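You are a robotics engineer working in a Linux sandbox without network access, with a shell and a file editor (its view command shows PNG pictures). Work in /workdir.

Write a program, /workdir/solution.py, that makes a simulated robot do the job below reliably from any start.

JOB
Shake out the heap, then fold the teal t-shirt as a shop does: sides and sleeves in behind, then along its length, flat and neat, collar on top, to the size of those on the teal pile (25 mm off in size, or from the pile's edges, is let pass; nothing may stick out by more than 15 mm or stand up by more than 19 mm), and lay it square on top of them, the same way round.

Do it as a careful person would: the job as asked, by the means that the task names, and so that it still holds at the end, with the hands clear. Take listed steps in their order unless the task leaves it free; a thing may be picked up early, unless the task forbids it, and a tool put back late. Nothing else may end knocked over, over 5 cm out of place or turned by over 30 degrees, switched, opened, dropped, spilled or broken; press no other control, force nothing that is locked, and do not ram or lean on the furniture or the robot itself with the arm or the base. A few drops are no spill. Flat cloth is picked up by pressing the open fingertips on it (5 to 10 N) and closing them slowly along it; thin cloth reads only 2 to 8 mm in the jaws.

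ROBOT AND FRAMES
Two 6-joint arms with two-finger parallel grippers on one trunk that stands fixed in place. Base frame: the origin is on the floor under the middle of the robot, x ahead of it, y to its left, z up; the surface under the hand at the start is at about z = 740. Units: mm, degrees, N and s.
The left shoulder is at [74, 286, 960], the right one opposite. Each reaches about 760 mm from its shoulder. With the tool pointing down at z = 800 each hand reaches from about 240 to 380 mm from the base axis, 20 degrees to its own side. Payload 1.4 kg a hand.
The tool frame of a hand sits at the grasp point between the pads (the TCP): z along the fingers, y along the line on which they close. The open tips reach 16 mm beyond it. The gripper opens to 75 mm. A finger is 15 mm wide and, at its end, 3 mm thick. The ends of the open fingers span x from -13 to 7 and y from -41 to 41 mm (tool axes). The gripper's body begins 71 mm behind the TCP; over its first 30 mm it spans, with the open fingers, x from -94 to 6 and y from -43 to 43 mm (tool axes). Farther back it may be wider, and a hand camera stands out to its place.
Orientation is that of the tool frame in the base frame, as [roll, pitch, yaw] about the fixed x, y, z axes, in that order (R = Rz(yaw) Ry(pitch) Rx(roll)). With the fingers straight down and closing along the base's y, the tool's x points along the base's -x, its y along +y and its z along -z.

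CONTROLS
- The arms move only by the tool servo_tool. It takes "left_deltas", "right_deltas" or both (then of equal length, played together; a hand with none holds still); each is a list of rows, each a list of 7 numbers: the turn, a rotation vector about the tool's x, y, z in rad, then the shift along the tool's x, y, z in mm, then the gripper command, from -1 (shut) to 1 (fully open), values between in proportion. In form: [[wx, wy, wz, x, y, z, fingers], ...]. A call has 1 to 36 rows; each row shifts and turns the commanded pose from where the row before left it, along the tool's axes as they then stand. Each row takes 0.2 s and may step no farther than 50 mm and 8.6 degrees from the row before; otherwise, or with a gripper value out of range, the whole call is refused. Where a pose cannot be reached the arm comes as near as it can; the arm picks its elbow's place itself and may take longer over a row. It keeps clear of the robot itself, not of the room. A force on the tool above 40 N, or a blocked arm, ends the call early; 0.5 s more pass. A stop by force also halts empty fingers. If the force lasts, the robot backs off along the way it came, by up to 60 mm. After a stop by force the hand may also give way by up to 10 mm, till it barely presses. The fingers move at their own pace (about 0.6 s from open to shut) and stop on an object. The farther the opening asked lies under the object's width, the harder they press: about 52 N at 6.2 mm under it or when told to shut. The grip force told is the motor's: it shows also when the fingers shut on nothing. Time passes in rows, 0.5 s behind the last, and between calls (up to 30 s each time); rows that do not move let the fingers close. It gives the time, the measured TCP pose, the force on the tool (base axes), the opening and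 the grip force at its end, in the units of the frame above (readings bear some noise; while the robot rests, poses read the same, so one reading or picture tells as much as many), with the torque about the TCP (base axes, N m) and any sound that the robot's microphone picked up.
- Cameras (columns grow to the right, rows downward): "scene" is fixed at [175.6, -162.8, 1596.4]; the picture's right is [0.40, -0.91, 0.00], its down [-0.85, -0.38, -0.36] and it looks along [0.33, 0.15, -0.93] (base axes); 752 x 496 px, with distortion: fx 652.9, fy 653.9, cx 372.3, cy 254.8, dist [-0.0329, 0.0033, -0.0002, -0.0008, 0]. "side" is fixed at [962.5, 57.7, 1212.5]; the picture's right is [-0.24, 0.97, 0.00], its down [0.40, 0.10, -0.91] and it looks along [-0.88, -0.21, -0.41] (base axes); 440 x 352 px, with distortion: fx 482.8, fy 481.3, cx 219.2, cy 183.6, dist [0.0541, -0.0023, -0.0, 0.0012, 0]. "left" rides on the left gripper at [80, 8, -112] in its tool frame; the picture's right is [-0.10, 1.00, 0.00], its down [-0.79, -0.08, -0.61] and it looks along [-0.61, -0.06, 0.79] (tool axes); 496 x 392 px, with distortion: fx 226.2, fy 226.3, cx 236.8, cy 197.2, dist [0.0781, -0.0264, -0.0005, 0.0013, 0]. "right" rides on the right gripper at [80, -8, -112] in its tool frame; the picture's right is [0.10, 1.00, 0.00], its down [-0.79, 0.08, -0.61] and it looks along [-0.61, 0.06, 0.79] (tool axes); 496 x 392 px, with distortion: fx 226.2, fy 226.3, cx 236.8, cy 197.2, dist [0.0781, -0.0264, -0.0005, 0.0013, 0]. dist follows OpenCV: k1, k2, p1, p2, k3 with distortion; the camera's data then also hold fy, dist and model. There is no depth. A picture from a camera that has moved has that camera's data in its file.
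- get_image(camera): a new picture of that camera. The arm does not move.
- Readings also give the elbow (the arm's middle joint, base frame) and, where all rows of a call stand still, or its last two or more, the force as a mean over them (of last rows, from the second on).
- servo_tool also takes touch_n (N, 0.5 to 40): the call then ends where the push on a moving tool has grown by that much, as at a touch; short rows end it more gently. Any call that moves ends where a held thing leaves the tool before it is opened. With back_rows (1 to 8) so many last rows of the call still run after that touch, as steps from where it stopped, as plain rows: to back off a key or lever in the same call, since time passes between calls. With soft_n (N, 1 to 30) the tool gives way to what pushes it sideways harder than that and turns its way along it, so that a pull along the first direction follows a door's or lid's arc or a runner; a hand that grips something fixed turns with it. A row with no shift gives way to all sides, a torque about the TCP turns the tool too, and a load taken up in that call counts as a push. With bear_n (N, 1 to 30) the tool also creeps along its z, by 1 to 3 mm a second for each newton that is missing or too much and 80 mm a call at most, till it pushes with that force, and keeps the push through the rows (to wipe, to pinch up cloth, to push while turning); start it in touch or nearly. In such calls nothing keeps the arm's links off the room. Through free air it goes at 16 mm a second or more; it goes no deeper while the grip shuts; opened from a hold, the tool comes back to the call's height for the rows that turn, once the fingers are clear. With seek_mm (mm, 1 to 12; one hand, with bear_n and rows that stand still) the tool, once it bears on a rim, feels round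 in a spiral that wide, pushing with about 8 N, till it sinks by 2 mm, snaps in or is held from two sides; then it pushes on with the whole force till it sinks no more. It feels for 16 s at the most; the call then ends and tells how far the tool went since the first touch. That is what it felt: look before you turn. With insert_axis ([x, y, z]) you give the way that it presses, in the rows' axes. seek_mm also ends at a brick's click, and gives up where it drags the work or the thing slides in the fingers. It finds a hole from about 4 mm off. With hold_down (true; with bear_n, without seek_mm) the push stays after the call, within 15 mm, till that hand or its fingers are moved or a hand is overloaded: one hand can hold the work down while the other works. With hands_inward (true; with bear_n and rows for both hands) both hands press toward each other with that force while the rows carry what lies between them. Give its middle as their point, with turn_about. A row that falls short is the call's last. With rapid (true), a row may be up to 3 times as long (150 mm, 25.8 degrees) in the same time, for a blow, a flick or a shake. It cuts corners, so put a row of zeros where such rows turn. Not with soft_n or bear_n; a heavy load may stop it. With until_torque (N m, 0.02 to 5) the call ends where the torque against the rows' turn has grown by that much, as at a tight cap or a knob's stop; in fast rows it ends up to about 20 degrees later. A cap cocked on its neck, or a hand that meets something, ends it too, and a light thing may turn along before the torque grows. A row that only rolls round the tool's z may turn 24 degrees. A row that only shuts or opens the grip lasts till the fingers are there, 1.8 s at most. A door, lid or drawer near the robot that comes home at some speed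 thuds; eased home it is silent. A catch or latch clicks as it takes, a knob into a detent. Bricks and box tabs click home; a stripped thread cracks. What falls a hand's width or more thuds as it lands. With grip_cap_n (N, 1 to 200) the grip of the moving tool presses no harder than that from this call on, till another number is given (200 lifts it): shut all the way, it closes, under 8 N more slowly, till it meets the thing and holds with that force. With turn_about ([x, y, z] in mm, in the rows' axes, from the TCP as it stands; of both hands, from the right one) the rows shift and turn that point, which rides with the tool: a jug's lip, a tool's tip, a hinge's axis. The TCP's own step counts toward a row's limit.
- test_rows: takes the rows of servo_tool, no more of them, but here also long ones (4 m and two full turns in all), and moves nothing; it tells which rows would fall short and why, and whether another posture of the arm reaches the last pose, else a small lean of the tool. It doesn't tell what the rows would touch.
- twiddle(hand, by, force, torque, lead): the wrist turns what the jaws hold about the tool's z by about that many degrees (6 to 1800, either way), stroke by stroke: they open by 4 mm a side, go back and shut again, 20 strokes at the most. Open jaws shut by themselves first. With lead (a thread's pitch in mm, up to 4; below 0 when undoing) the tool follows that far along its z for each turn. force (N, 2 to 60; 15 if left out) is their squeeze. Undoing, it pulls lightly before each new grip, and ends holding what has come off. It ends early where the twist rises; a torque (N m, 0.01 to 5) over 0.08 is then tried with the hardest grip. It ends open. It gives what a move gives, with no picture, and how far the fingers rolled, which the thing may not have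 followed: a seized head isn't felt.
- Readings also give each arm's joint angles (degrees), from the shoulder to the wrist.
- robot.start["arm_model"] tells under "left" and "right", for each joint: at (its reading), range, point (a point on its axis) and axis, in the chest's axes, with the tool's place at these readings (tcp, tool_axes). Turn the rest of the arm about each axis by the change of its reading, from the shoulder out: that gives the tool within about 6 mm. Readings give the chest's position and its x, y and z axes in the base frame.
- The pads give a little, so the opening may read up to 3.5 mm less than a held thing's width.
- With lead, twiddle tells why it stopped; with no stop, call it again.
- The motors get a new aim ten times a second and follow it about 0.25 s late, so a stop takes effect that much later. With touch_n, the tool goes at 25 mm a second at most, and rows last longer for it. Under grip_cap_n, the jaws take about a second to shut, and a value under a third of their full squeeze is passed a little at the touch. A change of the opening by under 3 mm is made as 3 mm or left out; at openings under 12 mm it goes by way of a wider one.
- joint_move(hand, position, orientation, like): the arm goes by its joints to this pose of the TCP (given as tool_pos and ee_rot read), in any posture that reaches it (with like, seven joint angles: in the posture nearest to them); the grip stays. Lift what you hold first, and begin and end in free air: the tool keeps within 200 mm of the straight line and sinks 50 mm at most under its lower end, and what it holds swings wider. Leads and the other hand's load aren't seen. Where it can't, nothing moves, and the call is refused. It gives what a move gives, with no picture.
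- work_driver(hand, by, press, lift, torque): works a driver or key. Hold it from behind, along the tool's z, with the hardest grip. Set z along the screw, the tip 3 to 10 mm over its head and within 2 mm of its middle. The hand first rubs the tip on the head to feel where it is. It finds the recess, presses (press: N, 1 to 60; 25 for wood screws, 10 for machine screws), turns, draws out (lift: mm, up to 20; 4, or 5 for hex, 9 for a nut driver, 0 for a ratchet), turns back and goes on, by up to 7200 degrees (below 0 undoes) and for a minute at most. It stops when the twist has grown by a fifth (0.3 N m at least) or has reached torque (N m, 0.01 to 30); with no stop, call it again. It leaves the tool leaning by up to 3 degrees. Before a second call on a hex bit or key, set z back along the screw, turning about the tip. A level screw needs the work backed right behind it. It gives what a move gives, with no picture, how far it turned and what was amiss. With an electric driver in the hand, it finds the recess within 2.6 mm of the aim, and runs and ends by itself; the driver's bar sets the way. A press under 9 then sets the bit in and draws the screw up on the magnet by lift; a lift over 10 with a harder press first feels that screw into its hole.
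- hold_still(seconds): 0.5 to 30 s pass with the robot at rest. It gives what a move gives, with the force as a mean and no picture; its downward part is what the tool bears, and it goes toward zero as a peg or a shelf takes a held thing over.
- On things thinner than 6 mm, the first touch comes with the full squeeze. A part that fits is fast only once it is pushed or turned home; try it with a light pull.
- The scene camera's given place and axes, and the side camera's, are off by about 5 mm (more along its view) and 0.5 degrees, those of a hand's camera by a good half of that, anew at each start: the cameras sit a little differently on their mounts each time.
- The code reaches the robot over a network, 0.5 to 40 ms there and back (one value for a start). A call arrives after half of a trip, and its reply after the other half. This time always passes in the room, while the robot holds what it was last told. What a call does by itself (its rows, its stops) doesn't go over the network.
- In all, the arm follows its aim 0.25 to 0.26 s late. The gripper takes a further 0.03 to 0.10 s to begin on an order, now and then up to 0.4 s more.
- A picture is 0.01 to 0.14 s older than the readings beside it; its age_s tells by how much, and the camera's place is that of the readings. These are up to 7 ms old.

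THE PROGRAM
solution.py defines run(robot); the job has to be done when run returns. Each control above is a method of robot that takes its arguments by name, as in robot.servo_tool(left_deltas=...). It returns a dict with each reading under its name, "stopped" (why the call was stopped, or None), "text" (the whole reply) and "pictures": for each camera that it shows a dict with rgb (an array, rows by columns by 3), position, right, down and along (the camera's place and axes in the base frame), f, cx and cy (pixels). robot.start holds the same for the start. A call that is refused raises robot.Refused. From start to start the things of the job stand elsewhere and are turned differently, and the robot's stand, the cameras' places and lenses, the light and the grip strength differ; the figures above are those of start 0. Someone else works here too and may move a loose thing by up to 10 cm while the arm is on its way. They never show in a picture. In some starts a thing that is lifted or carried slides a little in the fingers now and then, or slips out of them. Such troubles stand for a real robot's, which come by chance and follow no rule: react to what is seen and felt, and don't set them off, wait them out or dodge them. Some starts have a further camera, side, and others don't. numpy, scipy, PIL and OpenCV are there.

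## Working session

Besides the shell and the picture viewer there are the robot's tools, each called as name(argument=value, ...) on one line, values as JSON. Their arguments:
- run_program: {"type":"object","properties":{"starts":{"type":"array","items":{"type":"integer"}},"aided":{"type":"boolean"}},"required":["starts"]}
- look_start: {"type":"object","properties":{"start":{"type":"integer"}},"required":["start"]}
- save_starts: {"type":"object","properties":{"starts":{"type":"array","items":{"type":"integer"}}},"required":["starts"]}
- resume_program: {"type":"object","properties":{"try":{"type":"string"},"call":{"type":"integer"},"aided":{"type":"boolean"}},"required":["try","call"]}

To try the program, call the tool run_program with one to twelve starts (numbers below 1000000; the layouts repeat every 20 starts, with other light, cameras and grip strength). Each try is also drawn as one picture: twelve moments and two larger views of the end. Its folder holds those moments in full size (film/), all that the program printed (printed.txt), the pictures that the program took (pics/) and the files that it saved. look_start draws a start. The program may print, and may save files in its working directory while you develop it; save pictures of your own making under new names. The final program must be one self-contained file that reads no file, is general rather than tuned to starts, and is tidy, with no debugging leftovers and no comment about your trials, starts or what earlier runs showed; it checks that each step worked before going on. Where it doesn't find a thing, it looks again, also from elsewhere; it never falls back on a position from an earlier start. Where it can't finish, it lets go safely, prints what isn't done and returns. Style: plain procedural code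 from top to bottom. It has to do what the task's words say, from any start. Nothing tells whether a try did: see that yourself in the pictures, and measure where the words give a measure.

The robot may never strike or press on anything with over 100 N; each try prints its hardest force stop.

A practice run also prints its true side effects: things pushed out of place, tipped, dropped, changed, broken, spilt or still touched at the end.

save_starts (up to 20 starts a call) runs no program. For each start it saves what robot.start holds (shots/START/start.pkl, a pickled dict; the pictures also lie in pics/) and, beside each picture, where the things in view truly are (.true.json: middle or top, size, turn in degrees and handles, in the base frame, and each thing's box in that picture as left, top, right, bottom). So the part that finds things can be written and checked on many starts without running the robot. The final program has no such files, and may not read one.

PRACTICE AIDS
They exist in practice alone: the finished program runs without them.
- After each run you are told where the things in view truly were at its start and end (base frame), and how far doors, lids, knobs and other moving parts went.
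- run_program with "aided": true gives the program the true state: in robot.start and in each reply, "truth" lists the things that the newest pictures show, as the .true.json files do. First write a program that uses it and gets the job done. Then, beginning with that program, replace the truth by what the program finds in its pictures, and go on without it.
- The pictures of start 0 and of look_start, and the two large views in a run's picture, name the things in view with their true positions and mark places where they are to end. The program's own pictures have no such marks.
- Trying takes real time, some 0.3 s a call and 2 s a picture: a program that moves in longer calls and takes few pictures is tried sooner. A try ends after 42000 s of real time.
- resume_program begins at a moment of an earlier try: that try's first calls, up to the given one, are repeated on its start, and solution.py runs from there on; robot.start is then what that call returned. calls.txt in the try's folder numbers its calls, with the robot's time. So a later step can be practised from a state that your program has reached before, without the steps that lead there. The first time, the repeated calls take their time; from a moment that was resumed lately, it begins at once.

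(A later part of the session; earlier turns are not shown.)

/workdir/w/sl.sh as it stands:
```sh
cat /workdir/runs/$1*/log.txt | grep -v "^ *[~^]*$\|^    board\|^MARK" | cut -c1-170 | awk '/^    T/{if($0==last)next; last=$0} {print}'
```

```bash
cd /workdir && sh w/sl.sh 063 | cut -c1-260 | tail -70; wc -l w/parts/*.py
```

```text
#92 3r 122.8s 9R  |l 468,169,1036 e-2,0,2 F-4,-1,-2 w0.0 |r 350,-114,1102 e-2,1,3 F0,0,1 w0.0
#95 4r 126.5s 15R  |l 369,88,1202 e-1,-2,-3 F1,-1,1 w0.0 |r 443,-515,1093 e-1,5,5 F-2,0,-1 w0.0
#98 2r 128.8s 8R  |l 334,259,1110 e0,-3,-1 F3,-1,3 w0.0 |r 338,-303,1116 e1,-3,4 F-0,-0,-0 w0.0
LOOK 98
    T [[740, 242, 750], [453, 251, 742], [353, -290, 741], [719, -274, 750]] neck [706, -408, 742] open 0.79 top 772.0
inspect [684.2 244.6  -0.9] 1.0 [666.5 241.4   3.1] 1.0
print 0.2711598746081505
#99 3r 131.4s 7R  |l 541,229,838 e2,-4,9 F-0,1,2 w41.6 |r 552,-388,829 e1,-1,10 F4,-2,1 w40.9
#100 1r 132.4s 2  |l 543,229,785 e5,-4,9 F2,0,-0 w41.6 |r 551,-388,777 e1,-1,10 F-0,-1,1 w40.9
#101 14r 134.0s 3  |l 542,230,765 e8,-5,24 F0,-1,10 w40.9 |r 554,-387,758 e4,-1,27 F-3,-0,7 w40.9
#102 58r 139.6s 1  |l 544,230,765 e9,-5,24 F-1,0,8 w4.4 |r 558,-386,758 e9,0,27 F-1,-0,6 w3.2
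#103 38r 142.7s 11R  |l 425,244,1335 e-2,-4,-8 F1,0,-0 w4.2 |r 446,-353,1304 e1,6,-6 F-0,1,-2 w2.9
    T [[469, 265, 912], [437, 267, 1238], [438, -284, 1090], [464, -267, 814]] neck [459, -384, 1166] open 0.14 top 1313.0
#104 15r 143.6s 1  |l 427,261,1337 e0,-8,-8 F1,-2,3 w4.2 |r 444,-371,1309 e-1,8,-2 F1,1,0 w2.9
#105 11r 144.4s 1  |l 429,272,1336 e1,-16,-8 F0,-2,0 w4.2 |r 447,-381,1302 e2,16,-8 F1,3,3 w3.0
lay 280 570 653.1199406015305
lay 790 45 653.1199406015305
#106 97r 150.4s 26  |l 770,273,817 e3,-3,2 F-8,2,1 w4.0 |r 784,-378,788 e2,10,3 F-8,1,2 w2.9
    T [[515, 256, 742], [731, 268, 748], [615, -275, 752], [357, -245, 742]] neck [682, -397, 742] open 0.69 top 790.0
#108 13r 151.5s 1  |l 771,275,823 e4,-1,8 F-4,0,-0 w45.4 |r 785,-387,791 e3,2,6 F-1,0,1 w45.0
#109 3r 153.0s 4  |l 766,274,958 e2,-1,-12 F8,-1,-0 w45.4 |r 784,-390,930 e2,-2,-8 F5,-0,-1 w45.0
#110 3r 155.8s 10R  |l 334,256,1109 e-0,-5,-2 F1,-1,3 w45.4 |r 336,-302,1107 e-1,-2,-4 F3,-0,2 w45.0
    T [[515, 256, 742], [729, 269, 748], [615, -271, 750], [357, -245, 742]] neck [683, -394, 742] open 0.73 top 771.0
#111 2r 158.1s 9R  |l 469,167,1037 e-2,-2,3 F-2,-1,0 w0.0 |r 352,-113,1104 e1,2,4 F1,-2,0 w0.0
#114 3r 161.8s 15R  |l 372,86,1202 e3,-4,-3 F1,-1,1 w0.0 |r 446,-518,1092 e1,2,5 F-3,-0,-2 w0.0
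#117 4r 164.1s 8R  |l 337,259,1112 e3,-3,1 F2,-0,1 w0.0 |r 337,-302,1113 e-0,-2,2 F2,-1,4 w0.0
LOOK 117
inspect [699.4 267.7   2.9] 0.6610169491525424 [676.7 257.1   0.8] 0.8666666666666667
print 0.0
sleeve [755.5 228.4  -6.5] 0.8863636363636364 strip [668.7 271.1   0.9] [ 114. -100.] [ 141. -500.]
#118 3r 166.6s 7R  |l 473,230,838 e3,-3,10 F-1,0,1 w41.0 |r 354,-220,830 e6,0,9 F1,-0,1 w41.2
#119 3r 167.6s 2  |l 476,231,785 e7,-2,9 F1,-1,1 w41.0 |r 352,-221,776 e4,-0,7 F-0,-0,1 w41.2
#120 13r 168.7s 3  |l 475,232,763 e11,-3,19 F-0,1,6 w41.0 |r 350,-221,756 e5,-1,14 F-2,-1,8 w41.2
#121 15r 169.8s 1  |l 484,231,765 e20,-4,21 F2,1,5 w2.3 |r 359,-220,756 e15,0,14 F0,0,8 w2.3
#122 57r 174.3s 19R  |l 561,234,786 e0,-3,8 F-1,1,1 w2.3 |r 695,-228,768 e-0,-2,5 F-6,0,1 w2.1
    T [[535, 254, 759], [707, 270, 748], [610, -268, 749], [681, -227, 754]] neck [679, -390, 742] open 0.56 top 795.0
#124 25r 176.4s 1  |l 561,234,786 e1,-3,7 F-2,0,1 w45.2 |r 695,-229,768 e-1,-3,4 F2,-0,-0 w45.0
#128 14r 177.7s 3  |l 608,236,786 e2,-3,7 F-5,2,1 w45.2 |r 722,-228,785 e3,-1,12 F3,0,0 w45.0
#131 9r 178.5s 1  |l 608,236,786 e3,-3,8 F-4,0,1 w45.2 |r 722,-228,785 e3,-1,11 F0,0,0 w45.0
#132 9r 180.1s 5R  |l 601,230,956 e1,-1,-7 F-4,2,-1 w45.2 |r 721,-227,928 e1,0,-11 F-3,1,-1 w45.0
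#133 2r 182.4s 9R  |l 337,257,1113 e3,-5,2 F3,-0,2 w45.2 |r 339,-299,1117 e2,1,6 F1,-1,2 w45.0
    T [[528, 256, 758], [707, 270, 748], [610, -267, 749], [702, -217, 764]] neck [679, -390, 742] open 0.56 top 789.0
#134 2r 184.8s 9R  |l 470,165,1037 e-0,-4,3 F-2,-0,-0 w0.0 |r 351,-113,1105 e-1,2,5 F0,-0,-1 w0.0
#137 3r 188.4s 15R  |l 369,89,1204 e-0,-1,-1 F1,-1,2 w0.0 |r 442,-521,1091 e-2,-1,4 F-2,1,-1 w0.0
#140 3r 190.9s 8R  |l 336,258,1113 e2,-3,1 F3,-0,1 w0.0 |r 337,-300,1112 e-0,-0,1 F1,-1,1 w0.0
LOOK 140
  176 w/parts/a_motion.py
  299 w/parts/b_see.py
  227 w/parts/c_hands.py
  456 w/parts/d_shirt.py
 1158 total
```

```bash
cd /workdir && cat w/parts/a_motion.py
```

```text
import re

import cv2
import numpy as np
from scipy import ndimage
from scipy.optimize import least_squares
from scipy.spatial.transform import Rotation

TABLE_Z = 740.0
HANDS = ("left", "right")
SIDE = {"left": 1.0, "right": -1.0}
UP = np.array([0.0, 0.0, 1.0])

# Joint ranges that are used (turntable, shoulder, elbow, wrist pitch, wrist yaw, roll).
JOINT_LOW = np.array([-100, -80, 27, -84, -80, -115.0])
JOINT_HIGH = np.array([100, 112, 160, 85, 80, 115.0])
REST = {"left": (-8, -10, 85, 75, 0, 0), "right": (0, -10, 85, 75, 0, 0)}

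robot = None
aim = {}        # hand -> [position, rotation, grip], as last commanded
readings = {}   # the newest readings
rolls = dict.fromkeys(HANDS, 0.0)   # how far each hand is rolled about its fingers, camera inward
holding = set()   # the hands that hold cloth
# How things truly stand against their readings. For a hand: the six joints' offsets (degrees) and the
# arm's shift (mm); then, for every camera, its turn (degrees) and shift (mm) on its mount.
errors = {"left": np.zeros(15), "right": np.zeros(15), "scene": np.zeros(6)}


class Trouble(Exception):
    """A step did not work; the hands let go and the job is looked at anew."""


# ---------------------------------------------------------------- arm geometry

def unit(degrees):
    return np.array([np.cos(np.radians(degrees)), np.sin(np.radians(degrees))])


def bearing(v):
    return np.degrees(np.arctan2(v[1], v[0]))


def wrap(degrees):
    return (degrees + 180) % 360 - 180


def at_height(xy, z):
    return np.array([xy[0], xy[1], z], float)


def shoulder(hand):
    return np.array([60.0, 300.0 * SIDE[hand], 960.0])


def reach(hand, spot):
    return np.linalg.norm(spot - shoulder(hand)[:2], axis=-1)


def tool_axes(heading, tilt, roll=0):
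    """Fingers down, swung up by tilt towards heading; but for a roll, the jaws close level and across it."""
    h, t = np.broadcast_arrays(np.radians(heading), np.radians(tilt))
    z = np.stack([np.sin(t) * np.cos(h), np.sin(t) * np.sin(h), -np.cos(t)], -1)
    y = np.stack([-np.sin(h), np.cos(h), np.zeros(h.shape)], -1)
    return np.stack([np.cross(y, z), y, z], -1) @ Rotation.from_euler("z", roll, degrees=True).as_matrix()


def joints_for(hand, position, axes):
    """Joint angles for one pose, or for a stack of poses."""
    x, z = axes[..., 0], axes[..., 2]
    wrist = position - 166.2 * z - 44.4 * x - shoulder(hand)
    turn = np.arctan2(wrist[..., 1], wrist[..., 0])
    out = np.stack([np.cos(turn), np.sin(turn), np.zeros(turn.shape)], -1)
    yaw = np.arcsin(np.clip((z * np.cross(UP, out)).sum(-1), -1, 1))
    pitch = (np.arctan2((z * out).sum(-1), z[..., 2]) + np.pi / 2) % (2 * np.pi) - np.pi / 2
    r = np.hypot(wrist[..., 0], wrist[..., 1]) - 20 - 74 * np.sin(pitch)
    h = wrist[..., 2] - 74 * np.cos(pitch)
    bend = np.arccos(np.clip((r * r + h * h - 264 ** 2 - 252.3 ** 2) / (2 * 264 * 252.3), -1, 1))
    lift = np.arctan2(r, h) - np.arctan2(252.3 * np.sin(bend), 264 + 252.3 * np.cos(bend))
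    elbow = bend + np.radians(13.76)
    x0 = np.cos(pitch)[..., None] * out - np.sin(pitch)[..., None] * UP
    roll = np.arctan2((x * np.cross(z, x0)).sum(-1), (x * x0).sum(-1))
    return np.degrees(np.stack([turn, lift, elbow, pitch - lift - elbow, yaw, roll], -1))


def pose_for(hand, joints):
    """The pose for one set of joint angles, or for a stack of them."""
    turn, lift, elbow, wrist_pitch, yaw, roll = np.split(np.radians(joints), 6, -1)
    out = np.cos(turn) * (1, 0, 0) + np.sin(turn) * (0, 1, 0)
    pitch = lift + elbow + wrist_pitch
    upper, fore, last, x0 = (np.sin(a) * out + np.cos(a) * UP
                             for a in (lift, lift + elbow - np.radians(13.76), pitch, pitch + np.pi / 2))
    wrist = shoulder(hand) + 20 * out + 264 * upper + 252.3 * fore + 74 * last
    z = np.cos(yaw) * last + np.sin(yaw) * np.cross(UP, out)
    x = np.cos(roll) * x0 + np.sin(roll) * np.cross(z, x0)
    return wrist + 166.2 * z + 44.4 * x, np.stack([x, np.cross(z, x), z], -1)


def arm_shift(hand, error):
    """The arms are set up so that the joints' offsets do not move a hand that points down straight ahead."""
    ahead = np.array([0, 20, 108, 52, 0, 0.0])
    return error[6:9] + pose_for(hand, ahead)[0] - pose_for(hand, ahead + error[:6])[0]


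def true_pose(hand, joints, error=None):
    error = errors[hand] if error is None else error
    position, axes = pose_for(hand, joints + error[:6])
    return position + arm_shift(hand, error), axes


def true_joints(hand, position, axes):
    """The joint readings at which the tool truly has this pose."""
    return joints_for(hand, position - arm_shift(hand, errors[hand]), axes) - errors[hand][:6]


def in_range(joints):
    return ((joints >= JOINT_LOW) & (joints <= JOINT_HIGH)).all(-1)


# ---------------------------------------------------------------- moving

def measured(hand):
    return np.array(readings[hand + "_tool_pos"], float)


def adopt_measured(hand):
    aim[hand][0] = measured(hand)
    aim[hand][1] = Rotation.from_euler("xyz", readings[hand + "_ee_rot"], degrees=True).as_matrix()


def play(poses, grip=None):
    """Runs the hands through their poses, one a row, and checks that they got there."""
    done = 0
    while done < len(next(iter(poses.values()))):
        deltas = {}
        for hand, path in poses.items():
            rows = []
            for position, axes in path[done:done + 36]:
                last_position, last_axes, last_grip = aim[hand]
                aim[hand] = [position, axes, last_grip if grip is None or hand in holding else grip]
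                rows.append([*Rotation.from_matrix(last_axes.T @ axes).as_rotvec(),
                             *(last_axes.T @ (position - last_position)), aim[hand][2]])
            deltas[hand + "_deltas"] = np.array(rows, float).tolist()
        steps = np.vstack(list(deltas.values()))
        rapid = bool(np.linalg.norm(steps[:, 3:6], axis=1).max() > 49
                     or np.linalg.norm(steps[:, :3], axis=1).max() > np.radians(8.4))
        reply = robot.servo_tool(rapid=rapid, **deltas)
        readings.update(reply)
        short = re.search(r"out of reach\D*(\d+)", reply["text"])   # such a row is the call's last
        done += int(short[1]) if short else len(rows)
        missed = max(np.linalg.norm(measured(hand) - path[done - 1][0]) for hand, path in poses.items())
        if reply["stopped"] or short or missed > 70:
            for hand in poses:
                adopt_measured(hand)
            if reply["stopped"] or missed > 40:
                raise Trouble(reply["stopped"] or "an arm fell short of its aim")
        for hand in holding:
            if readings[hand + "_grip_width"] < 0.5:
                raise Trouble(f"the {hand} hand has lost the cloth")


def sweep(routes, pace=100, grip=None, rest=0):
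    """Moves the hands together through lists of joint angles, at most pace mm a row."""
    current = {hand: joints_for(hand, *aim[hand][:2]) for hand in routes}
    poses = {hand: [] for hand in routes}
    for leg in zip(*routes.values()):
        goal = dict(zip(routes, np.array(leg, float)))
        count = 1
        for hand in routes:
            samples = [pose_for(hand, q) for q in np.linspace(current[hand], goal[hand], 7)]
            for (p0, r0), (p1, r1) in zip(samples, samples[1:]):
                turn = np.degrees(Rotation.from_matrix(r0.T @ r1).magnitude())
                count = max(count, int(np.ceil(6 * max(np.linalg.norm(p1 - p0) / pace, turn / 20))))
        for hand in routes:
            poses[hand] += [pose_for(hand, q) for q in np.linspace(current[hand], goal[hand], count + 1)[1:]]
        current = goal
    play({hand: path + path[-1:] * rest for hand, path in poses.items()}, grip)
```

```bash
cd /workdir && cat w/parts/c_hands.py
```

```text
from b_see import *
# ---------------------------------------------------------------- working with the fingertips

FINGER = 14.0   # from the grasp point to where cloth is held, along the fingers
SLANT = 0.55   # how far off square the board can be pushed
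# The hand's camera, body and wrist: where they are on the tool, how far the robot's beam keeps them off, and their girth.
BULKY_PARTS = (((80, 0, -112), (201, 490, 892), 30), ((-44, 0, -100), (252, 540, 1060), 55), ((-44, 0, -166), (0, 0, 0), 55))
SWIVELS, TILTS = np.meshgrid(np.arange(-90, 91, 5.0), np.arange(-30, 124, 3.0), indexing="ij")


def tip_of(hand, read=False):
    """Where the fingertips are told to be, or where they are read to be, corrected."""
    axes = Rotation.from_euler("xyz", readings[hand + "_ee_rot"], degrees=True).as_matrix()
    position, axes = true_pose(hand, joints_for(hand, *((measured(hand), axes) if read else aim[hand][:2])))
    return position + FINGER * axes[:, 2]


def stance(hand):
    """Heading and tilt of the tool, as it is told to be."""
    axes = true_pose(hand, joints_for(hand, *aim[hand][:2]))[1]
    heading = wrap(bearing(axes[:, :2] @ unit(90 + rolls[hand] * SIDE[hand])) - 90)
    return heading, np.degrees(np.arctan2(axes[:2, 2] @ unit(heading), -axes[2, 2]))


def options(hand, tip, heading, firmness=1.0, lean=0, roll=0, finger=FINGER):
    """Joint angles and awkwardness of every stance that puts the fingertips here; inf where none does."""
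    axes = tool_axes(heading + SWIVELS, TILTS, -roll * SIDE[hand])
    joints = true_joints(hand, tip - finger * axes[..., 2], axes)
    room = np.minimum(joints - JOINT_LOW, JOINT_HIGH - joints)
    clear = room.min(-1) > 0
    for corner, gap in (((100, 0, -112), 22), ((0, 50, -75), -8), ((0, -50, -75), -8)):
        place = at_height(tip, max(tip[2], TABLE_Z + 6)) + axes @ np.subtract(corner, (0, 0, finger))
        clear &= place[..., 2] > gap + np.where(inside(place[..., :2], world["board"], PILE_SIZE, -15), PILE_Z, TABLE_Z)
    tool, axes = pose_for(hand, joints)
    clear &= reach(hand, (tool - axes @ (44.4, 0, 166.2))[..., :2]) > 80   # the wrist keeps off the turntable's axis
    for part, keep_out, girth in BULKY_PARTS:
        place = tool + axes @ part
        clear &= (np.abs(place) > keep_out).any(-1)
        clear &= local(place[..., :2], world["table"])[..., 1] < TABLE_SIZE[1] / 2 + 60 - girth
    cost = firmness * (SWIVELS / 20) ** 2 + ((TILTS - lean) / (12 if lean else 50)) ** 2
    cost += (np.maximum(0, 10 - room) ** 2).sum(-1) / 60
    return joints, np.where(clear, cost, np.inf)


def awkwardness(hand, tip, heading=0.0, firmness=1.0, roll=0):
    return options(hand, tip, heading, firmness, roll=roll)[1].min()


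def postures(hand, tips, turns, firmness, lean, start=None):
    """The smoothest and least awkward joint angles along a path of the fingertips; turns are headings and rolls."""
    def change(swivel, tilt):
        return ((SWIVELS - swivel) / 5) ** 2 + ((TILTS - tilt) / 6) ** 2

    totals, choices = [], []
    total = np.zeros(SWIVELS.shape) if start is None else change(start[0] - turns[0][0], start[1])
    steps = -np.add.outer(np.arange(-3, 4) ** 2, (np.arange(-6, 7) / 2) ** 2)
    for tip, (heading, roll) in zip(tips, turns):
        joints, cost = options(hand, tip, heading, firmness, lean, roll)
        total = ndimage.grey_erosion(total, structure=steps, mode="nearest") + cost
        if not np.isfinite(total.min()):
            raise Trouble(f"the {hand} hand cannot reach {np.round(tip)}")
        totals.append(total)
        choices.append(joints)
    path, onward = [], 0
    for total, joints in zip(totals[::-1], choices[::-1]):
        best = np.unravel_index((total + onward).argmin(), total.shape)
        onward = change(SWIVELS[best], TILTS[best])
        path.append(joints[best])
    return path[::-1]


def carry(paths, headings=None, pace=45, firmness=1.0, lean=0, roll=None):
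    """Moves the fingertips together along lines of points, turning evenly to the given headings and roll."""
    corners = {hand: np.array([tip_of(hand), *path], float) for hand, path in paths.items()}
    legs = np.max([np.linalg.norm(np.diff(points, axis=0), axis=1) for points in corners.values()], axis=0)
    turn = max(abs(heading - stance(hand)[0]) for hand, heading in headings.items()) if headings else 0
    counts = np.ceil(np.maximum(legs / pace, turn / 8 * legs / (legs.sum() + 1e-6))).clip(1).astype(int)
    routes = {}
    for hand, points in corners.items():
        tips = np.vstack([np.linspace(a, b, count + 1)[1:] for a, b, count in zip(points, points[1:], counts)])
        first = stance(hand)
        last = headings[hand] if headings else first[0], rolls[hand] if roll is None else roll
        routes[hand] = postures(hand, tips, np.linspace((first[0], rolls[hand]), last, len(tips) + 1)[1:], firmness, lean, first)
    if roll is not None:
        rolls.update(dict.fromkeys(paths, roll))
    sweep(routes, 140)


def shift(moves, grip=None, rows=1):
    """Small moves of the hands that leave their turn as it is."""
    play({hand: [(aim[hand][0] + np.array(move) * k / rows, aim[hand][1]) for k in range(1, rows + 1)]
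          for hand, move in moves.items()}, grip)


def ease_off(hands):
    """Takes the push off hands that press on the table, so that they do not spring aside when they rise."""
    shift({hand: measured(hand) - aim[hand][0] for hand in hands}, rows=2)


def retire(hands):
    """Takes empty hands up and back to where they rest."""
    routes = {}
    for hand in hands:
        joints = joints_for(hand, *aim[hand][:2])
        raised = joints - (0, 25, 0, 0, 0, 0) if aim[hand][0][2] < 1000 else joints
        routes[hand] = [raised, REST[hand]]
    sweep(routes)


def peek(hand, spot, offsets=(-90, 90)):
    """Pictures of the table before and behind a spot, by the camera of an empty hand."""
    pictures = []
    for offset in offsets:
        joints, cost = options(hand, at_height(np.add(spot, (offset, 0)), TABLE_Z), 0, 3, finger=320)
        sweep({hand: [joints[np.unravel_index(cost.argmin(), cost.shape)]]}, grip=-1, rest=1)
        pictures.append(take_picture(hand))
    return pictures


def hover(spots, headings, grip, firmness, lean=0, roll=0, height=18):
    """Brings open hands from above to just over their spots."""
    routes = {}
    for hand, spot in spots.items():
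        tips = [at_height(spot, TABLE_Z + height + above) for above in (152, 102, 52, 0)]
        routes[hand] = postures(hand, tips, [(headings[hand], roll)] * 4, firmness, lean)
        rolls[hand] = roll
    sweep({hand: route[:3] for hand, route in routes.items()}, grip=grip)
    sweep({hand: route[3:] for hand, route in routes.items()}, pace=30)


def pinch(spots, headings, opening=0.4, firmness=1.0, lean=0):
    """Presses the open fingertips on the cloth and shuts them along it, across the heading."""
    hover(spots, headings, opening, firmness, lean)
    for depth in (14, 24):
        moves = {}
        for hand, spot in spots.items():
            softness = max(-130, reach(hand, spot) - 400) / 22
            moves[hand] = at_height(0.7 * (spot - tip_of(hand, read=True)[:2]).clip(-10, 10),
                                    TABLE_Z - depth - softness - tip_of(hand)[2])
        shift(moves, rows=3)
        shift({hand: (0, 0, 0) for hand in spots}, grip=-1)
        holding.update(hand for hand in spots if readings[hand + "_grip_width"] > 1)
        spots = {hand: spot for hand, spot in spots.items() if hand not in holding}
        if not spots:
            return
        shift({hand: (0, 0, TABLE_Z + 25 - tip_of(hand)[2]) for hand in spots}, grip=opening, rows=3)
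    raise Trouble("the fingers did not pick up the cloth")


def let_go(hands):
    """Opens the hands and draws them up."""
    holding.difference_update(hands)
    shift({hand: (0, 0, 0) for hand in hands}, grip=0.2)
    carry({hand: [tip_of(hand) + 40 * UP, at_height(tip_of(hand), max(tip_of(hand)[2] + 50, TABLE_Z + 200))]
           for hand in hands}, firmness=0.3)


def gap():
    return np.linalg.norm(tip_of("left", read=True) - tip_of("right", read=True))


def pull_taut():
    """Moves the hands apart till the cloth between them holds them back; gives its length."""
    across = tip_of("left") - tip_of("right")
    across /= np.linalg.norm(across)
    while gap() < 860:
        strain = np.linalg.norm(tip_of("left") - tip_of("right")) - gap()
        if strain > 30:
            return gap()
        carry({hand: [tip_of(hand) + (50 - strain) / 2 * SIDE[hand] * across] for hand in HANDS}, firmness=0.3)
    raise Trouble("the hands do not hold the same cloth")


def shake(hands, stroke, times=2):
    carry({hand: [tip_of(hand) + np.array(stroke) * out for out in (1, 1, 0, 0) * times] for hand in hands},
          pace=140, firmness=0.3)


def slide(spots, poses, heading, opening):
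    """Slides cloth through poses under the fingertips; the spots and the heading are in its own frame."""
    def pressed(some):
        return {hand: [at_height(placed(spot, pose), TABLE_Z - 7) for pose in some] for hand, spot in spots.items()}

    hover({hand: placed(spot, poses[0]) for hand, spot in spots.items()}, dict.fromkeys(spots, poses[0][2] + heading), opening, 3)
    carry(pressed(poses[:1]), pace=15, firmness=3)
    spots = {hand: local(tip_of(hand, read=True)[:2], poses[0]) for hand in spots}
    carry(pressed(poses[1:]), dict.fromkeys(spots, poses[-1][2] + heading), 28, 3)
    shift({hand: at_height(placed(spot, poses[-1]) - tip_of(hand, read=True)[:2], 0) for hand, spot in spots.items()}, rows=2)
    ease_off(spots)
    carry({hand: [tip_of(hand) + z * UP for z in (50, 180)] for hand in spots})
    retire(spots)


def moved(pose, step):
    """A pose shifted along its own axes."""
    return np.array([*placed(step, pose), pose[2]])


def push_line(board, goal):
    """Where a fingertip starts, meets the board's edge and ends, to push it to the goal and turn it on the way."""
    move = local(goal[:2], board)
    way = np.array([np.clip(move[0] / abs(move[1]), -SLANT, SLANT), np.sign(move[1])])
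    distance = min(abs(move[1]), 220)
    lever = np.radians(goal[2] - board[2]) * 110 / np.expm1(distance / 275)
    contact = -way * (BOARD_SIZE[1] / 2 + 3) + (np.clip(lever, -30, 30) * way[1], 0)
    for nearer in range(0, 121, 20):
        line = placed(contact - (nearer, 0) + np.outer([-16, 0, min(distance + 10, 240 - 1.5 * nearer)], way), board)
        if awkwardness("right", at_height(line[0], TABLE_Z), board[2], 10) < 8:
            return line
    raise Trouble("the board's edge is out of reach")


def move_board(goal, good):
    """Pushes the board towards a goal with the right hand's shut fingers till it is seen in a good place."""
    for _ in range(9):
        board = world["board"]
        if good(board) or abs(local(goal[:2], board)[1]) < 8:
            return
        print('board', board, 'goal', goal)
        start, contact, end = push_line(board, goal)
        hover({"right": start}, {"right": board[2]}, -1, 10)
        carry({"right": [at_height(point, TABLE_Z + 1) for point in (start, end)]}, {"right": board[2]}, 15, 10)
        clear = end + start - contact
        carry({"right": [at_height(clear, TABLE_Z + 10), at_height(clear, TABLE_Z + 190)]}, firmness=3)
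        retire(["right"])
        find_board(look())
    raise Trouble("the board would not slide to its place")
```

```bash
cd /workdir && cat w/parts/b_see.py
```

```text
from a_motion import *
# ---------------------------------------------------------------- outlines on the table

TABLE_SIZE = (800.0, 1400.0)
BOARD_SIZE = (392.0, 322.0)
PILE_SIZE = (372.0, 286.0)
PILE_Z = TABLE_Z + 47
# Landmarks: their size, the layer of a picture that shows their edge, its height and its least step.
TABLE = {"table": (TABLE_SIZE, "light", TABLE_Z, 0.12)}
BOARD = {"board": (BOARD_SIZE, "wood", TABLE_Z + 5, 0.35)}

# The map of the table top: cell size, and the place of every cell.
CELL = 2.5
MAP_ORIGIN = np.array([50.0, -1000.0])
MAP_XY = MAP_ORIGIN + CELL * np.moveaxis(np.mgrid[:440, :640], 0, -1)


def rectangle(length, width):
    return np.array([(-1, -1), (1, -1), (1, 1), (-1, 1), (-1, -1)]) * (length / 2, width / 2)


def turned(points, degrees):
    c, s = unit(degrees)
    return np.asarray(points, float) @ np.array([[c, s], [-s, c]])


def placed(points, pose):
    """From a thing's own frame to the base frame; pose is x, y and turn."""
    return turned(points, pose[2]) + pose[:2]


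def local(points, pose):
    return turned(np.asarray(points, float) - pose[:2], -pose[2])


def inside(points, pose, size, margin=0):
    return (np.abs(local(points, pose)) < np.array(size) / 2 - margin).all(-1)


def beads(corners, spacing):
    """Points along a counter-clockwise line of corners, and their outward normals."""
    points, normals = [], []
    for a, b in zip(corners[:-1], corners[1:]):
        length = np.linalg.norm(b - a)
        count = max(1, round(length / spacing))
        points += [a + (b - a) * (k + 0.5) / count for k in range(count)]
        normals += [turned((b - a) / length, -90)] * count
    return np.array(points), np.array(normals)


def on_map(field, points):
    cells = (np.asarray(points, float) - MAP_ORIGIN) / CELL
    return ndimage.map_coordinates(np.asarray(field, np.float32), np.moveaxis(cells, -1, 0).reshape(2, -1),
                                   order=1).reshape(cells.shape[:-1])


def slopes_of(field, band):
    """The field's gradient on a map of half the size, smoothed over band mm; nan counts as no slope."""
    slopes = np.gradient(cv2.GaussianBlur(np.asarray(field, np.float32), (5, 5), 1)[::2, ::2])
    return np.array([cv2.GaussianBlur(np.nan_to_num(slope), (0, 0), band / CELL / 2) for slope in slopes])


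def best_poses(slopes, points, normals, turns):
    """For each turn, the place where a field falls off most across the outline; best first."""
    shape = (384, 480)
    spectra = np.fft.rfft2(slopes, shape)
    found = []
    for turn in turns:
        cells = np.round(turned(points, turn) / (2 * CELL)).astype(int) % shape
        kernel = np.zeros((2, *shape), np.float32)
        np.add.at(kernel, (slice(None), *cells.T), -turned(normals, turn).T)
        score = np.fft.irfft2((spectra * np.fft.rfft2(kernel).conj()).sum(0), shape)
        score = score[:slopes.shape[1], :slopes.shape[2]]
        cell = np.unravel_index(score.argmax(), score.shape)
        found.append((score[cell], np.array([*(MAP_ORIGIN + 2 * CELL * np.array(cell)), turn])))
    return [pose for _, pose in sorted(found, key=lambda item: -item[0])]


def edge_offsets(value_at, points, normals, reach, least):
    """How far along each normal the value falls most steeply; nan where it does not."""
    steps = np.arange(-reach - 4, reach + 4.01, 1.0)
    values = value_at(points[:, None] + normals[:, None] * steps[:, None])
    falls = ndimage.gaussian_filter1d(values[:, :-8] - values[:, 8:], 1.5, axis=1)
    best = np.nan_to_num(falls).argmax(1)
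    sure = (falls[np.arange(len(best)), best] > least) & (best > 0) & (best < falls.shape[1] - 1)
    return np.where(sure, steps[best + 4], np.nan)


def settle(field, points, normals, pose, reaches=(25, 12, 8)):
    """Draws an outline onto the field's edge; gives the pose and what is left at each point."""
    def offsets(reach):
        return edge_offsets(lambda p: on_map(field, p), placed(points, pose), turned(normals, pose[2]), reach, 0.3)

    pose = np.array(pose, float)
    for reach in reaches:
        off = offsets(reach)
        sure = np.isfinite(off)
        if sure.sum() < 5:
            break
        across = turned(normals[sure], pose[2])
        goal = placed(points[sure], pose) + across * off[sure, None]
        pose = pose + least_squares(
            lambda step: np.r_[((placed(points[sure], pose + step) - goal) * across).sum(1), 0.05 * step],
            np.zeros(3), loss="cauchy", f_scale=reach / 3).x
    return pose, offsets(30)


# ---------------------------------------------------------------- seeing

# Two postures of both arms; their four pictures cover the part of the table that is in reach.
VIEWS = ({"left": (2, 25, 79, 71, -43, -100), "right": (52, -2, 91, 74, -28, -106)},
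         {"left": (-55, 3, 69, 79, 37, 110), "right": (-16, 24, 60, 82, -24, -110)})
# Lower views, like the stances of the work, that serve to calibrate the arms: left x, y, heading, tilt.
NEAR_VIEWS = ((300, 300, 0, 0), (600, 300, 0, 30), (300, 200, 60, 0), (350, 330, -70, 0))
# What the shut gripper hides of its own camera's picture, in focal lengths from the centre.
GRIPPER_SHADOW = np.array([(-0.08, -0.22), (0.08, -0.22), (0.38, 0.22), (0.44, 0.41), (0.86, 0.45),
                           (0.86, 1.5), (-0.86, 1.5), (-0.86, 0.45), (-0.44, 0.41), (-0.38, 0.22)])
BEAM = (160.0, 440.0, 900.0)   # how far the robot's own beam reaches ahead, sideways and up

# How large each part of a camera's error is likely to be.
HAND_SPREAD = np.array([0.5, 0.5, 0.5, 3.5, 1.5, 3.5, 2.5, 2.5, 2.5, 0.3, 0.3, 0.3, 2, 2, 2.5])
SPREAD = {"left": HAND_SPREAD, "right": HAND_SPREAD, "scene": np.array([0.35, 0.35, 0.35, 3.5, 3.5, 3.5])}

world = {}   # the poses of the table, the board and the pile, as last seen


def prepare(picture, camera, joints=None):
    """Adds to a picture its brightness, tealness and woodness, and how far each pixel is from its rims."""
    rgb = picture["rgb"].astype(np.float32)
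    clear = np.ones(rgb.shape[:2], np.uint8)
    if camera in HANDS:
        shadow = GRIPPER_SHADOW * picture["f"] + (picture["cx"], picture["cy"])
        cv2.fillPoly(clear, [shadow.round().astype(np.int32)], 0)
    bright, spread = rgb.mean(2), np.ptp(rgb, axis=2)
    plain = (clear > 0) & (spread < 0.35 * bright)
    white = np.median(rgb[plain & (bright >= np.percentile(bright[plain], 60))], axis=0)
    red, green, blue = np.moveaxis(cv2.GaussianBlur(rgb / white, (0, 0), 0.6), -1, 0)
    light = np.log((red + green + blue) / 3 + 0.05)
    teal = np.clip((np.minimum(green, 1.15 * blue) - red) / (green + red + 0.08) / 0.27, 0, 1)
    return {**picture, "camera": camera, "joints": joints,
            "colour": np.dstack([red, green, blue]),
            "light": light, "teal": teal,
            "cloth": np.where((teal < 0.4) & (light < -1.1), np.float32("nan"), teal),
            "wood": np.clip((red - blue) / (red + blue + 0.15) / 0.27, 0, 1),
            "clear": cv2.distanceTransform(np.pad(clear, 1), cv2.DIST_L2, 3)[1:-1, 1:-1]}


def eye(picture, error=None):
    """True place and axes of the camera that took a picture."""
    camera = picture["camera"]
    error = errors[camera] if error is None else error
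    place, axes = np.array(picture["position"]), np.array([picture["right"], picture["down"], picture["along"]]).T
    if camera in HANDS:
        read_tool, read_axes = pose_for(camera, picture["joints"])
        true_tool, true_axes = true_pose(camera, picture["joints"], error)
        turn = true_axes @ read_axes.T
        place, axes = true_tool + turn @ (place - read_tool), turn @ axes
    return place + axes @ error[-3:], axes @ cv2.Rodrigues(np.radians(error[-6:-3]))[0]


def in_picture(picture, layer, points, z, error=None):
    """A layer of the picture at points of a level plane; nan where these are not in view."""
    place, axes = eye(picture, error)
    rays = (points - place[:2]) @ axes[:2] + (z - place[2]) * axes[2]
    x, y = np.moveaxis(np.clip(rays[..., :2] / np.maximum(rays[..., 2:], 1), -1.4, 1.4), -1, 0)
    k1, k2, p1, p2, k3 = picture["dist"]
    r2 = x * x + y * y
    scale = 1 + k1 * r2 + k2 * r2 ** 2 + k3 * r2 ** 3
    u = (picture["f"] * (x * scale + 2 * p1 * x * y + p2 * (r2 + 2 * x * x)) + picture["cx"]).astype(np.float32)
    v = (picture["fy"] * (y * scale + p1 * (r2 + 2 * y * y) + 2 * p2 * x * y) + picture["cy"]).astype(np.float32)
    passing = place[:2] + (points - place[:2]) * (place[2] - BEAM[2]) / (place[2] - z)
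    hidden = (passing[..., 0] < BEAM[0]) & (np.abs(passing[..., 1]) < BEAM[1])
    values = cv2.remap(picture[layer], u, v, cv2.INTER_LINEAR)
    values[hidden | (r2 > 1.95) | (cv2.remap(picture["clear"], u, v, cv2.INTER_LINEAR) < 2)] = np.nan
    return values


def chart(pictures, layer, z, past_pile=False):
    """Maps a layer at height z, each cell mostly from the picture that sees it best; nan where none does."""
    total, weights = 0, 0
    for picture in pictures:
        place, _ = eye(picture)
        slant = np.linalg.norm(MAP_XY - place[:2], axis=-1) / (place[2] - z)
        margin = np.nan_to_num(in_picture(picture, "clear", MAP_XY, z))
        values = in_picture(picture, layer, MAP_XY, z)
        weight = np.minimum(margin / 15, 1) ** 2 / (0.4 + slant ** 2) ** 4
        if past_pile:
            for height in (z, PILE_Z):
                passing = place[:2] + (MAP_XY - place[:2]) * (place[2] - height) / (place[2] - z)
                weight *= ~inside(passing, world["board"], BOARD_SIZE, -5)
        weight = (weight[..., None] if values.ndim == 3 else weight) * np.isfinite(values)
        total, weights = total + weight * np.nan_to_num(values), weights + weight
    return (total / np.where(weights > 1e-8, weights, np.nan)).astype(np.float32)


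def sightings(picture, landmarks, reach):
    """Rays to where a picture shows the landmarks' edges, with the points of the edges that they belong to."""
    place, axes = eye(picture)
    for name, (size, layer, z, least) in landmarks.items():
        points, normals = beads(rectangle(*size), 12)
        where, across = placed(points, world[name]), turned(normals, world[name][2])
        off = edge_offsets(lambda p: in_picture(picture, layer, p, z), where, across, reach, least)
        rays = np.c_[where + across * off[:, None], np.full(len(off), z)] - place
        pixel = np.maximum((rays ** 2).sum(1) / (place[2] - z) / 230, 1.2)
        shaded = (normals[:, 0] > 0.5) & (name == "table")   # the wall's shadow blurs the far edge
        sure = pixel < 9
        yield name, z, rays[sure] @ axes, points[sure], normals[sure], (pixel + 12 * shaded)[sure]


def align(pictures, landmarks, reaches, cameras=()):
    """Adjusts the landmarks' poses, and these cameras' errors, till all pictures agree on the landmarks' edges."""
    unknowns = {**{camera: errors[camera] for camera in cameras}, **{name: world[name] for name in landmarks}}
    state = np.concatenate(list(unknowns.values()))
    cuts = np.cumsum([len(value) for value in unknowns.values()])[:-1]
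    prior = np.diag(np.concatenate([SPREAD[camera] ** -2 for camera in cameras] + [np.zeros(3 * len(landmarks))]))

    def misfit(values):
        trial, terms = dict(zip(unknowns, np.split(values, cuts))), []
        for picture, edges in zip(pictures, seen):
            place, axes = eye(picture, trial.get(picture["camera"]))
            for name, z, rays, points, normals, pixel in edges:
                rays = rays @ axes.T
                hits = place[:2] + rays[:, :2] * (z - place[2]) / rays[:, 2:]
                terms.append(((local(hits, trial[name]) - points) * normals).sum(1) / pixel)
        return np.concatenate(terms)

    for reach in reaches:
        seen = [list(sightings(picture, landmarks, reach)) for picture in pictures]
        off = misfit(state)
        slopes = np.array([misfit(state + nudge) - off for nudge in 0.01 * np.eye(len(state))]).T / 0.01
        step = np.zeros(len(state))
        for tolerance in np.geomspace(reach / 3, max(0.5, reach / 12), 12):
            weighted = slopes.T * 0.3 / tolerance ** 2 / (1 + ((off + slopes @ step) / tolerance) ** 2)
            step = -np.linalg.solve(weighted @ slopes + prior + 1e-3 * np.eye(len(state)),
                                    weighted @ off + prior @ state)
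        state = state + step
        for name, value in zip(unknowns, np.split(state, cuts)):
            (errors if name in errors else world)[name] = value


def best_wrist(pictures, landmarks):
    """Tries all likely offsets of a wrist and gives those that show the landmarks' edges best."""
    trials = np.mgrid[-9:9.1:1, -4:4.1:1, -10:10.1:1.25].reshape(3, -1).T @ np.eye(3, len(HAND_SPREAD), 3)
    oddness = ((trials / HAND_SPREAD) ** 2).sum(1)
    trials, score = trials[oddness < 10], -oddness[oddness < 10] / 4
    for name, (size, layer, z, least) in landmarks.items():
        points, normals = beads(rectangle(*size), 25)
        where, across = placed(points, world[name]), turned(normals, world[name][2])
        line = where[:, None] + across[:, None] * np.array([-35, -12, 12])[:, None]
        for index, trial in enumerate(trials):
            for picture in pictures:
                deep, inside, outside = in_picture(picture, layer, line, z, trial).T
                score[index] += np.nansum(np.clip((inside - outside) / least, 0, 2) * (deep > outside))
    return trials[score.argmax()]


def calibrate(high, low):
    """Finds the table, the board, and how the arms and cameras truly stand against their readings."""
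    slopes = sum(slopes_of(in_picture(picture, "light", MAP_XY, TABLE_Z), 20) for picture in high)
    world["table"] = best_poses(slopes, *beads(rectangle(*TABLE_SIZE), 20), range(-30, 31, 2))[0]
    align(high, TABLE, (80, 60, 40, 20), errors)
    slopes = sum(slopes_of(in_picture(picture, "teal", MAP_XY, PILE_Z), 15) for picture in high)
    world["board"] = best_poses(slopes, *beads(rectangle(*PILE_SIZE), 10), range(-44, 45, 2))[0]
    align(high, TABLE | BOARD, (35, 20), errors)
    for hand in HANDS:
        errors[hand] = best_wrist([picture for picture in high if picture["camera"] == hand], TABLE | BOARD)
    align(high + low, TABLE | BOARD, (30, 25, 20, 12, 8, 6, 6), errors)


def find_board(pictures):
    wood = np.where(inside(MAP_XY, world["table"], TABLE_SIZE, -40), chart(pictures, "wood", TABLE_Z + 5), np.nan)
    world["board"] = best_poses(slopes_of(wood, 5), *beads(rectangle(*BOARD_SIZE), 10), range(-44, 45, 2))[0]
    align(pictures, BOARD, (15, 8, 6))


def take_picture(camera):
    joints = joints_for(camera, *aim[camera][:2]) if camera in HANDS else None
    return prepare(robot.get_image(camera=camera)["pictures"][camera], camera, joints)


def look(hands=HANDS):
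    """Pictures of the table from above, by the cameras of these empty hands."""
    pictures = []
    for view in VIEWS:
        sweep({hand: [view[hand]] for hand in hands}, grip=-1, rest=1)
        pictures += [take_picture(hand) for hand in hands]
    sweep({hand: [REST[hand]] for hand in hands})
    return pictures


def find_bearings():
    """Looks from above and from nearby, and calibrates by what is seen."""
    high, low = [take_picture("scene")] + look(), []
    for x, y, heading, tilt in NEAR_VIEWS:
        sweep({hand: [joints_for(hand, np.array([x, y * SIDE[hand], 940.0]), tool_axes(heading * SIDE[hand], tilt))]
               for hand in HANDS}, rest=1)
        low += [take_picture(hand) for hand in HANDS]
    sweep({hand: [REST[hand]] for hand in HANDS})
    calibrate(high, low)
```

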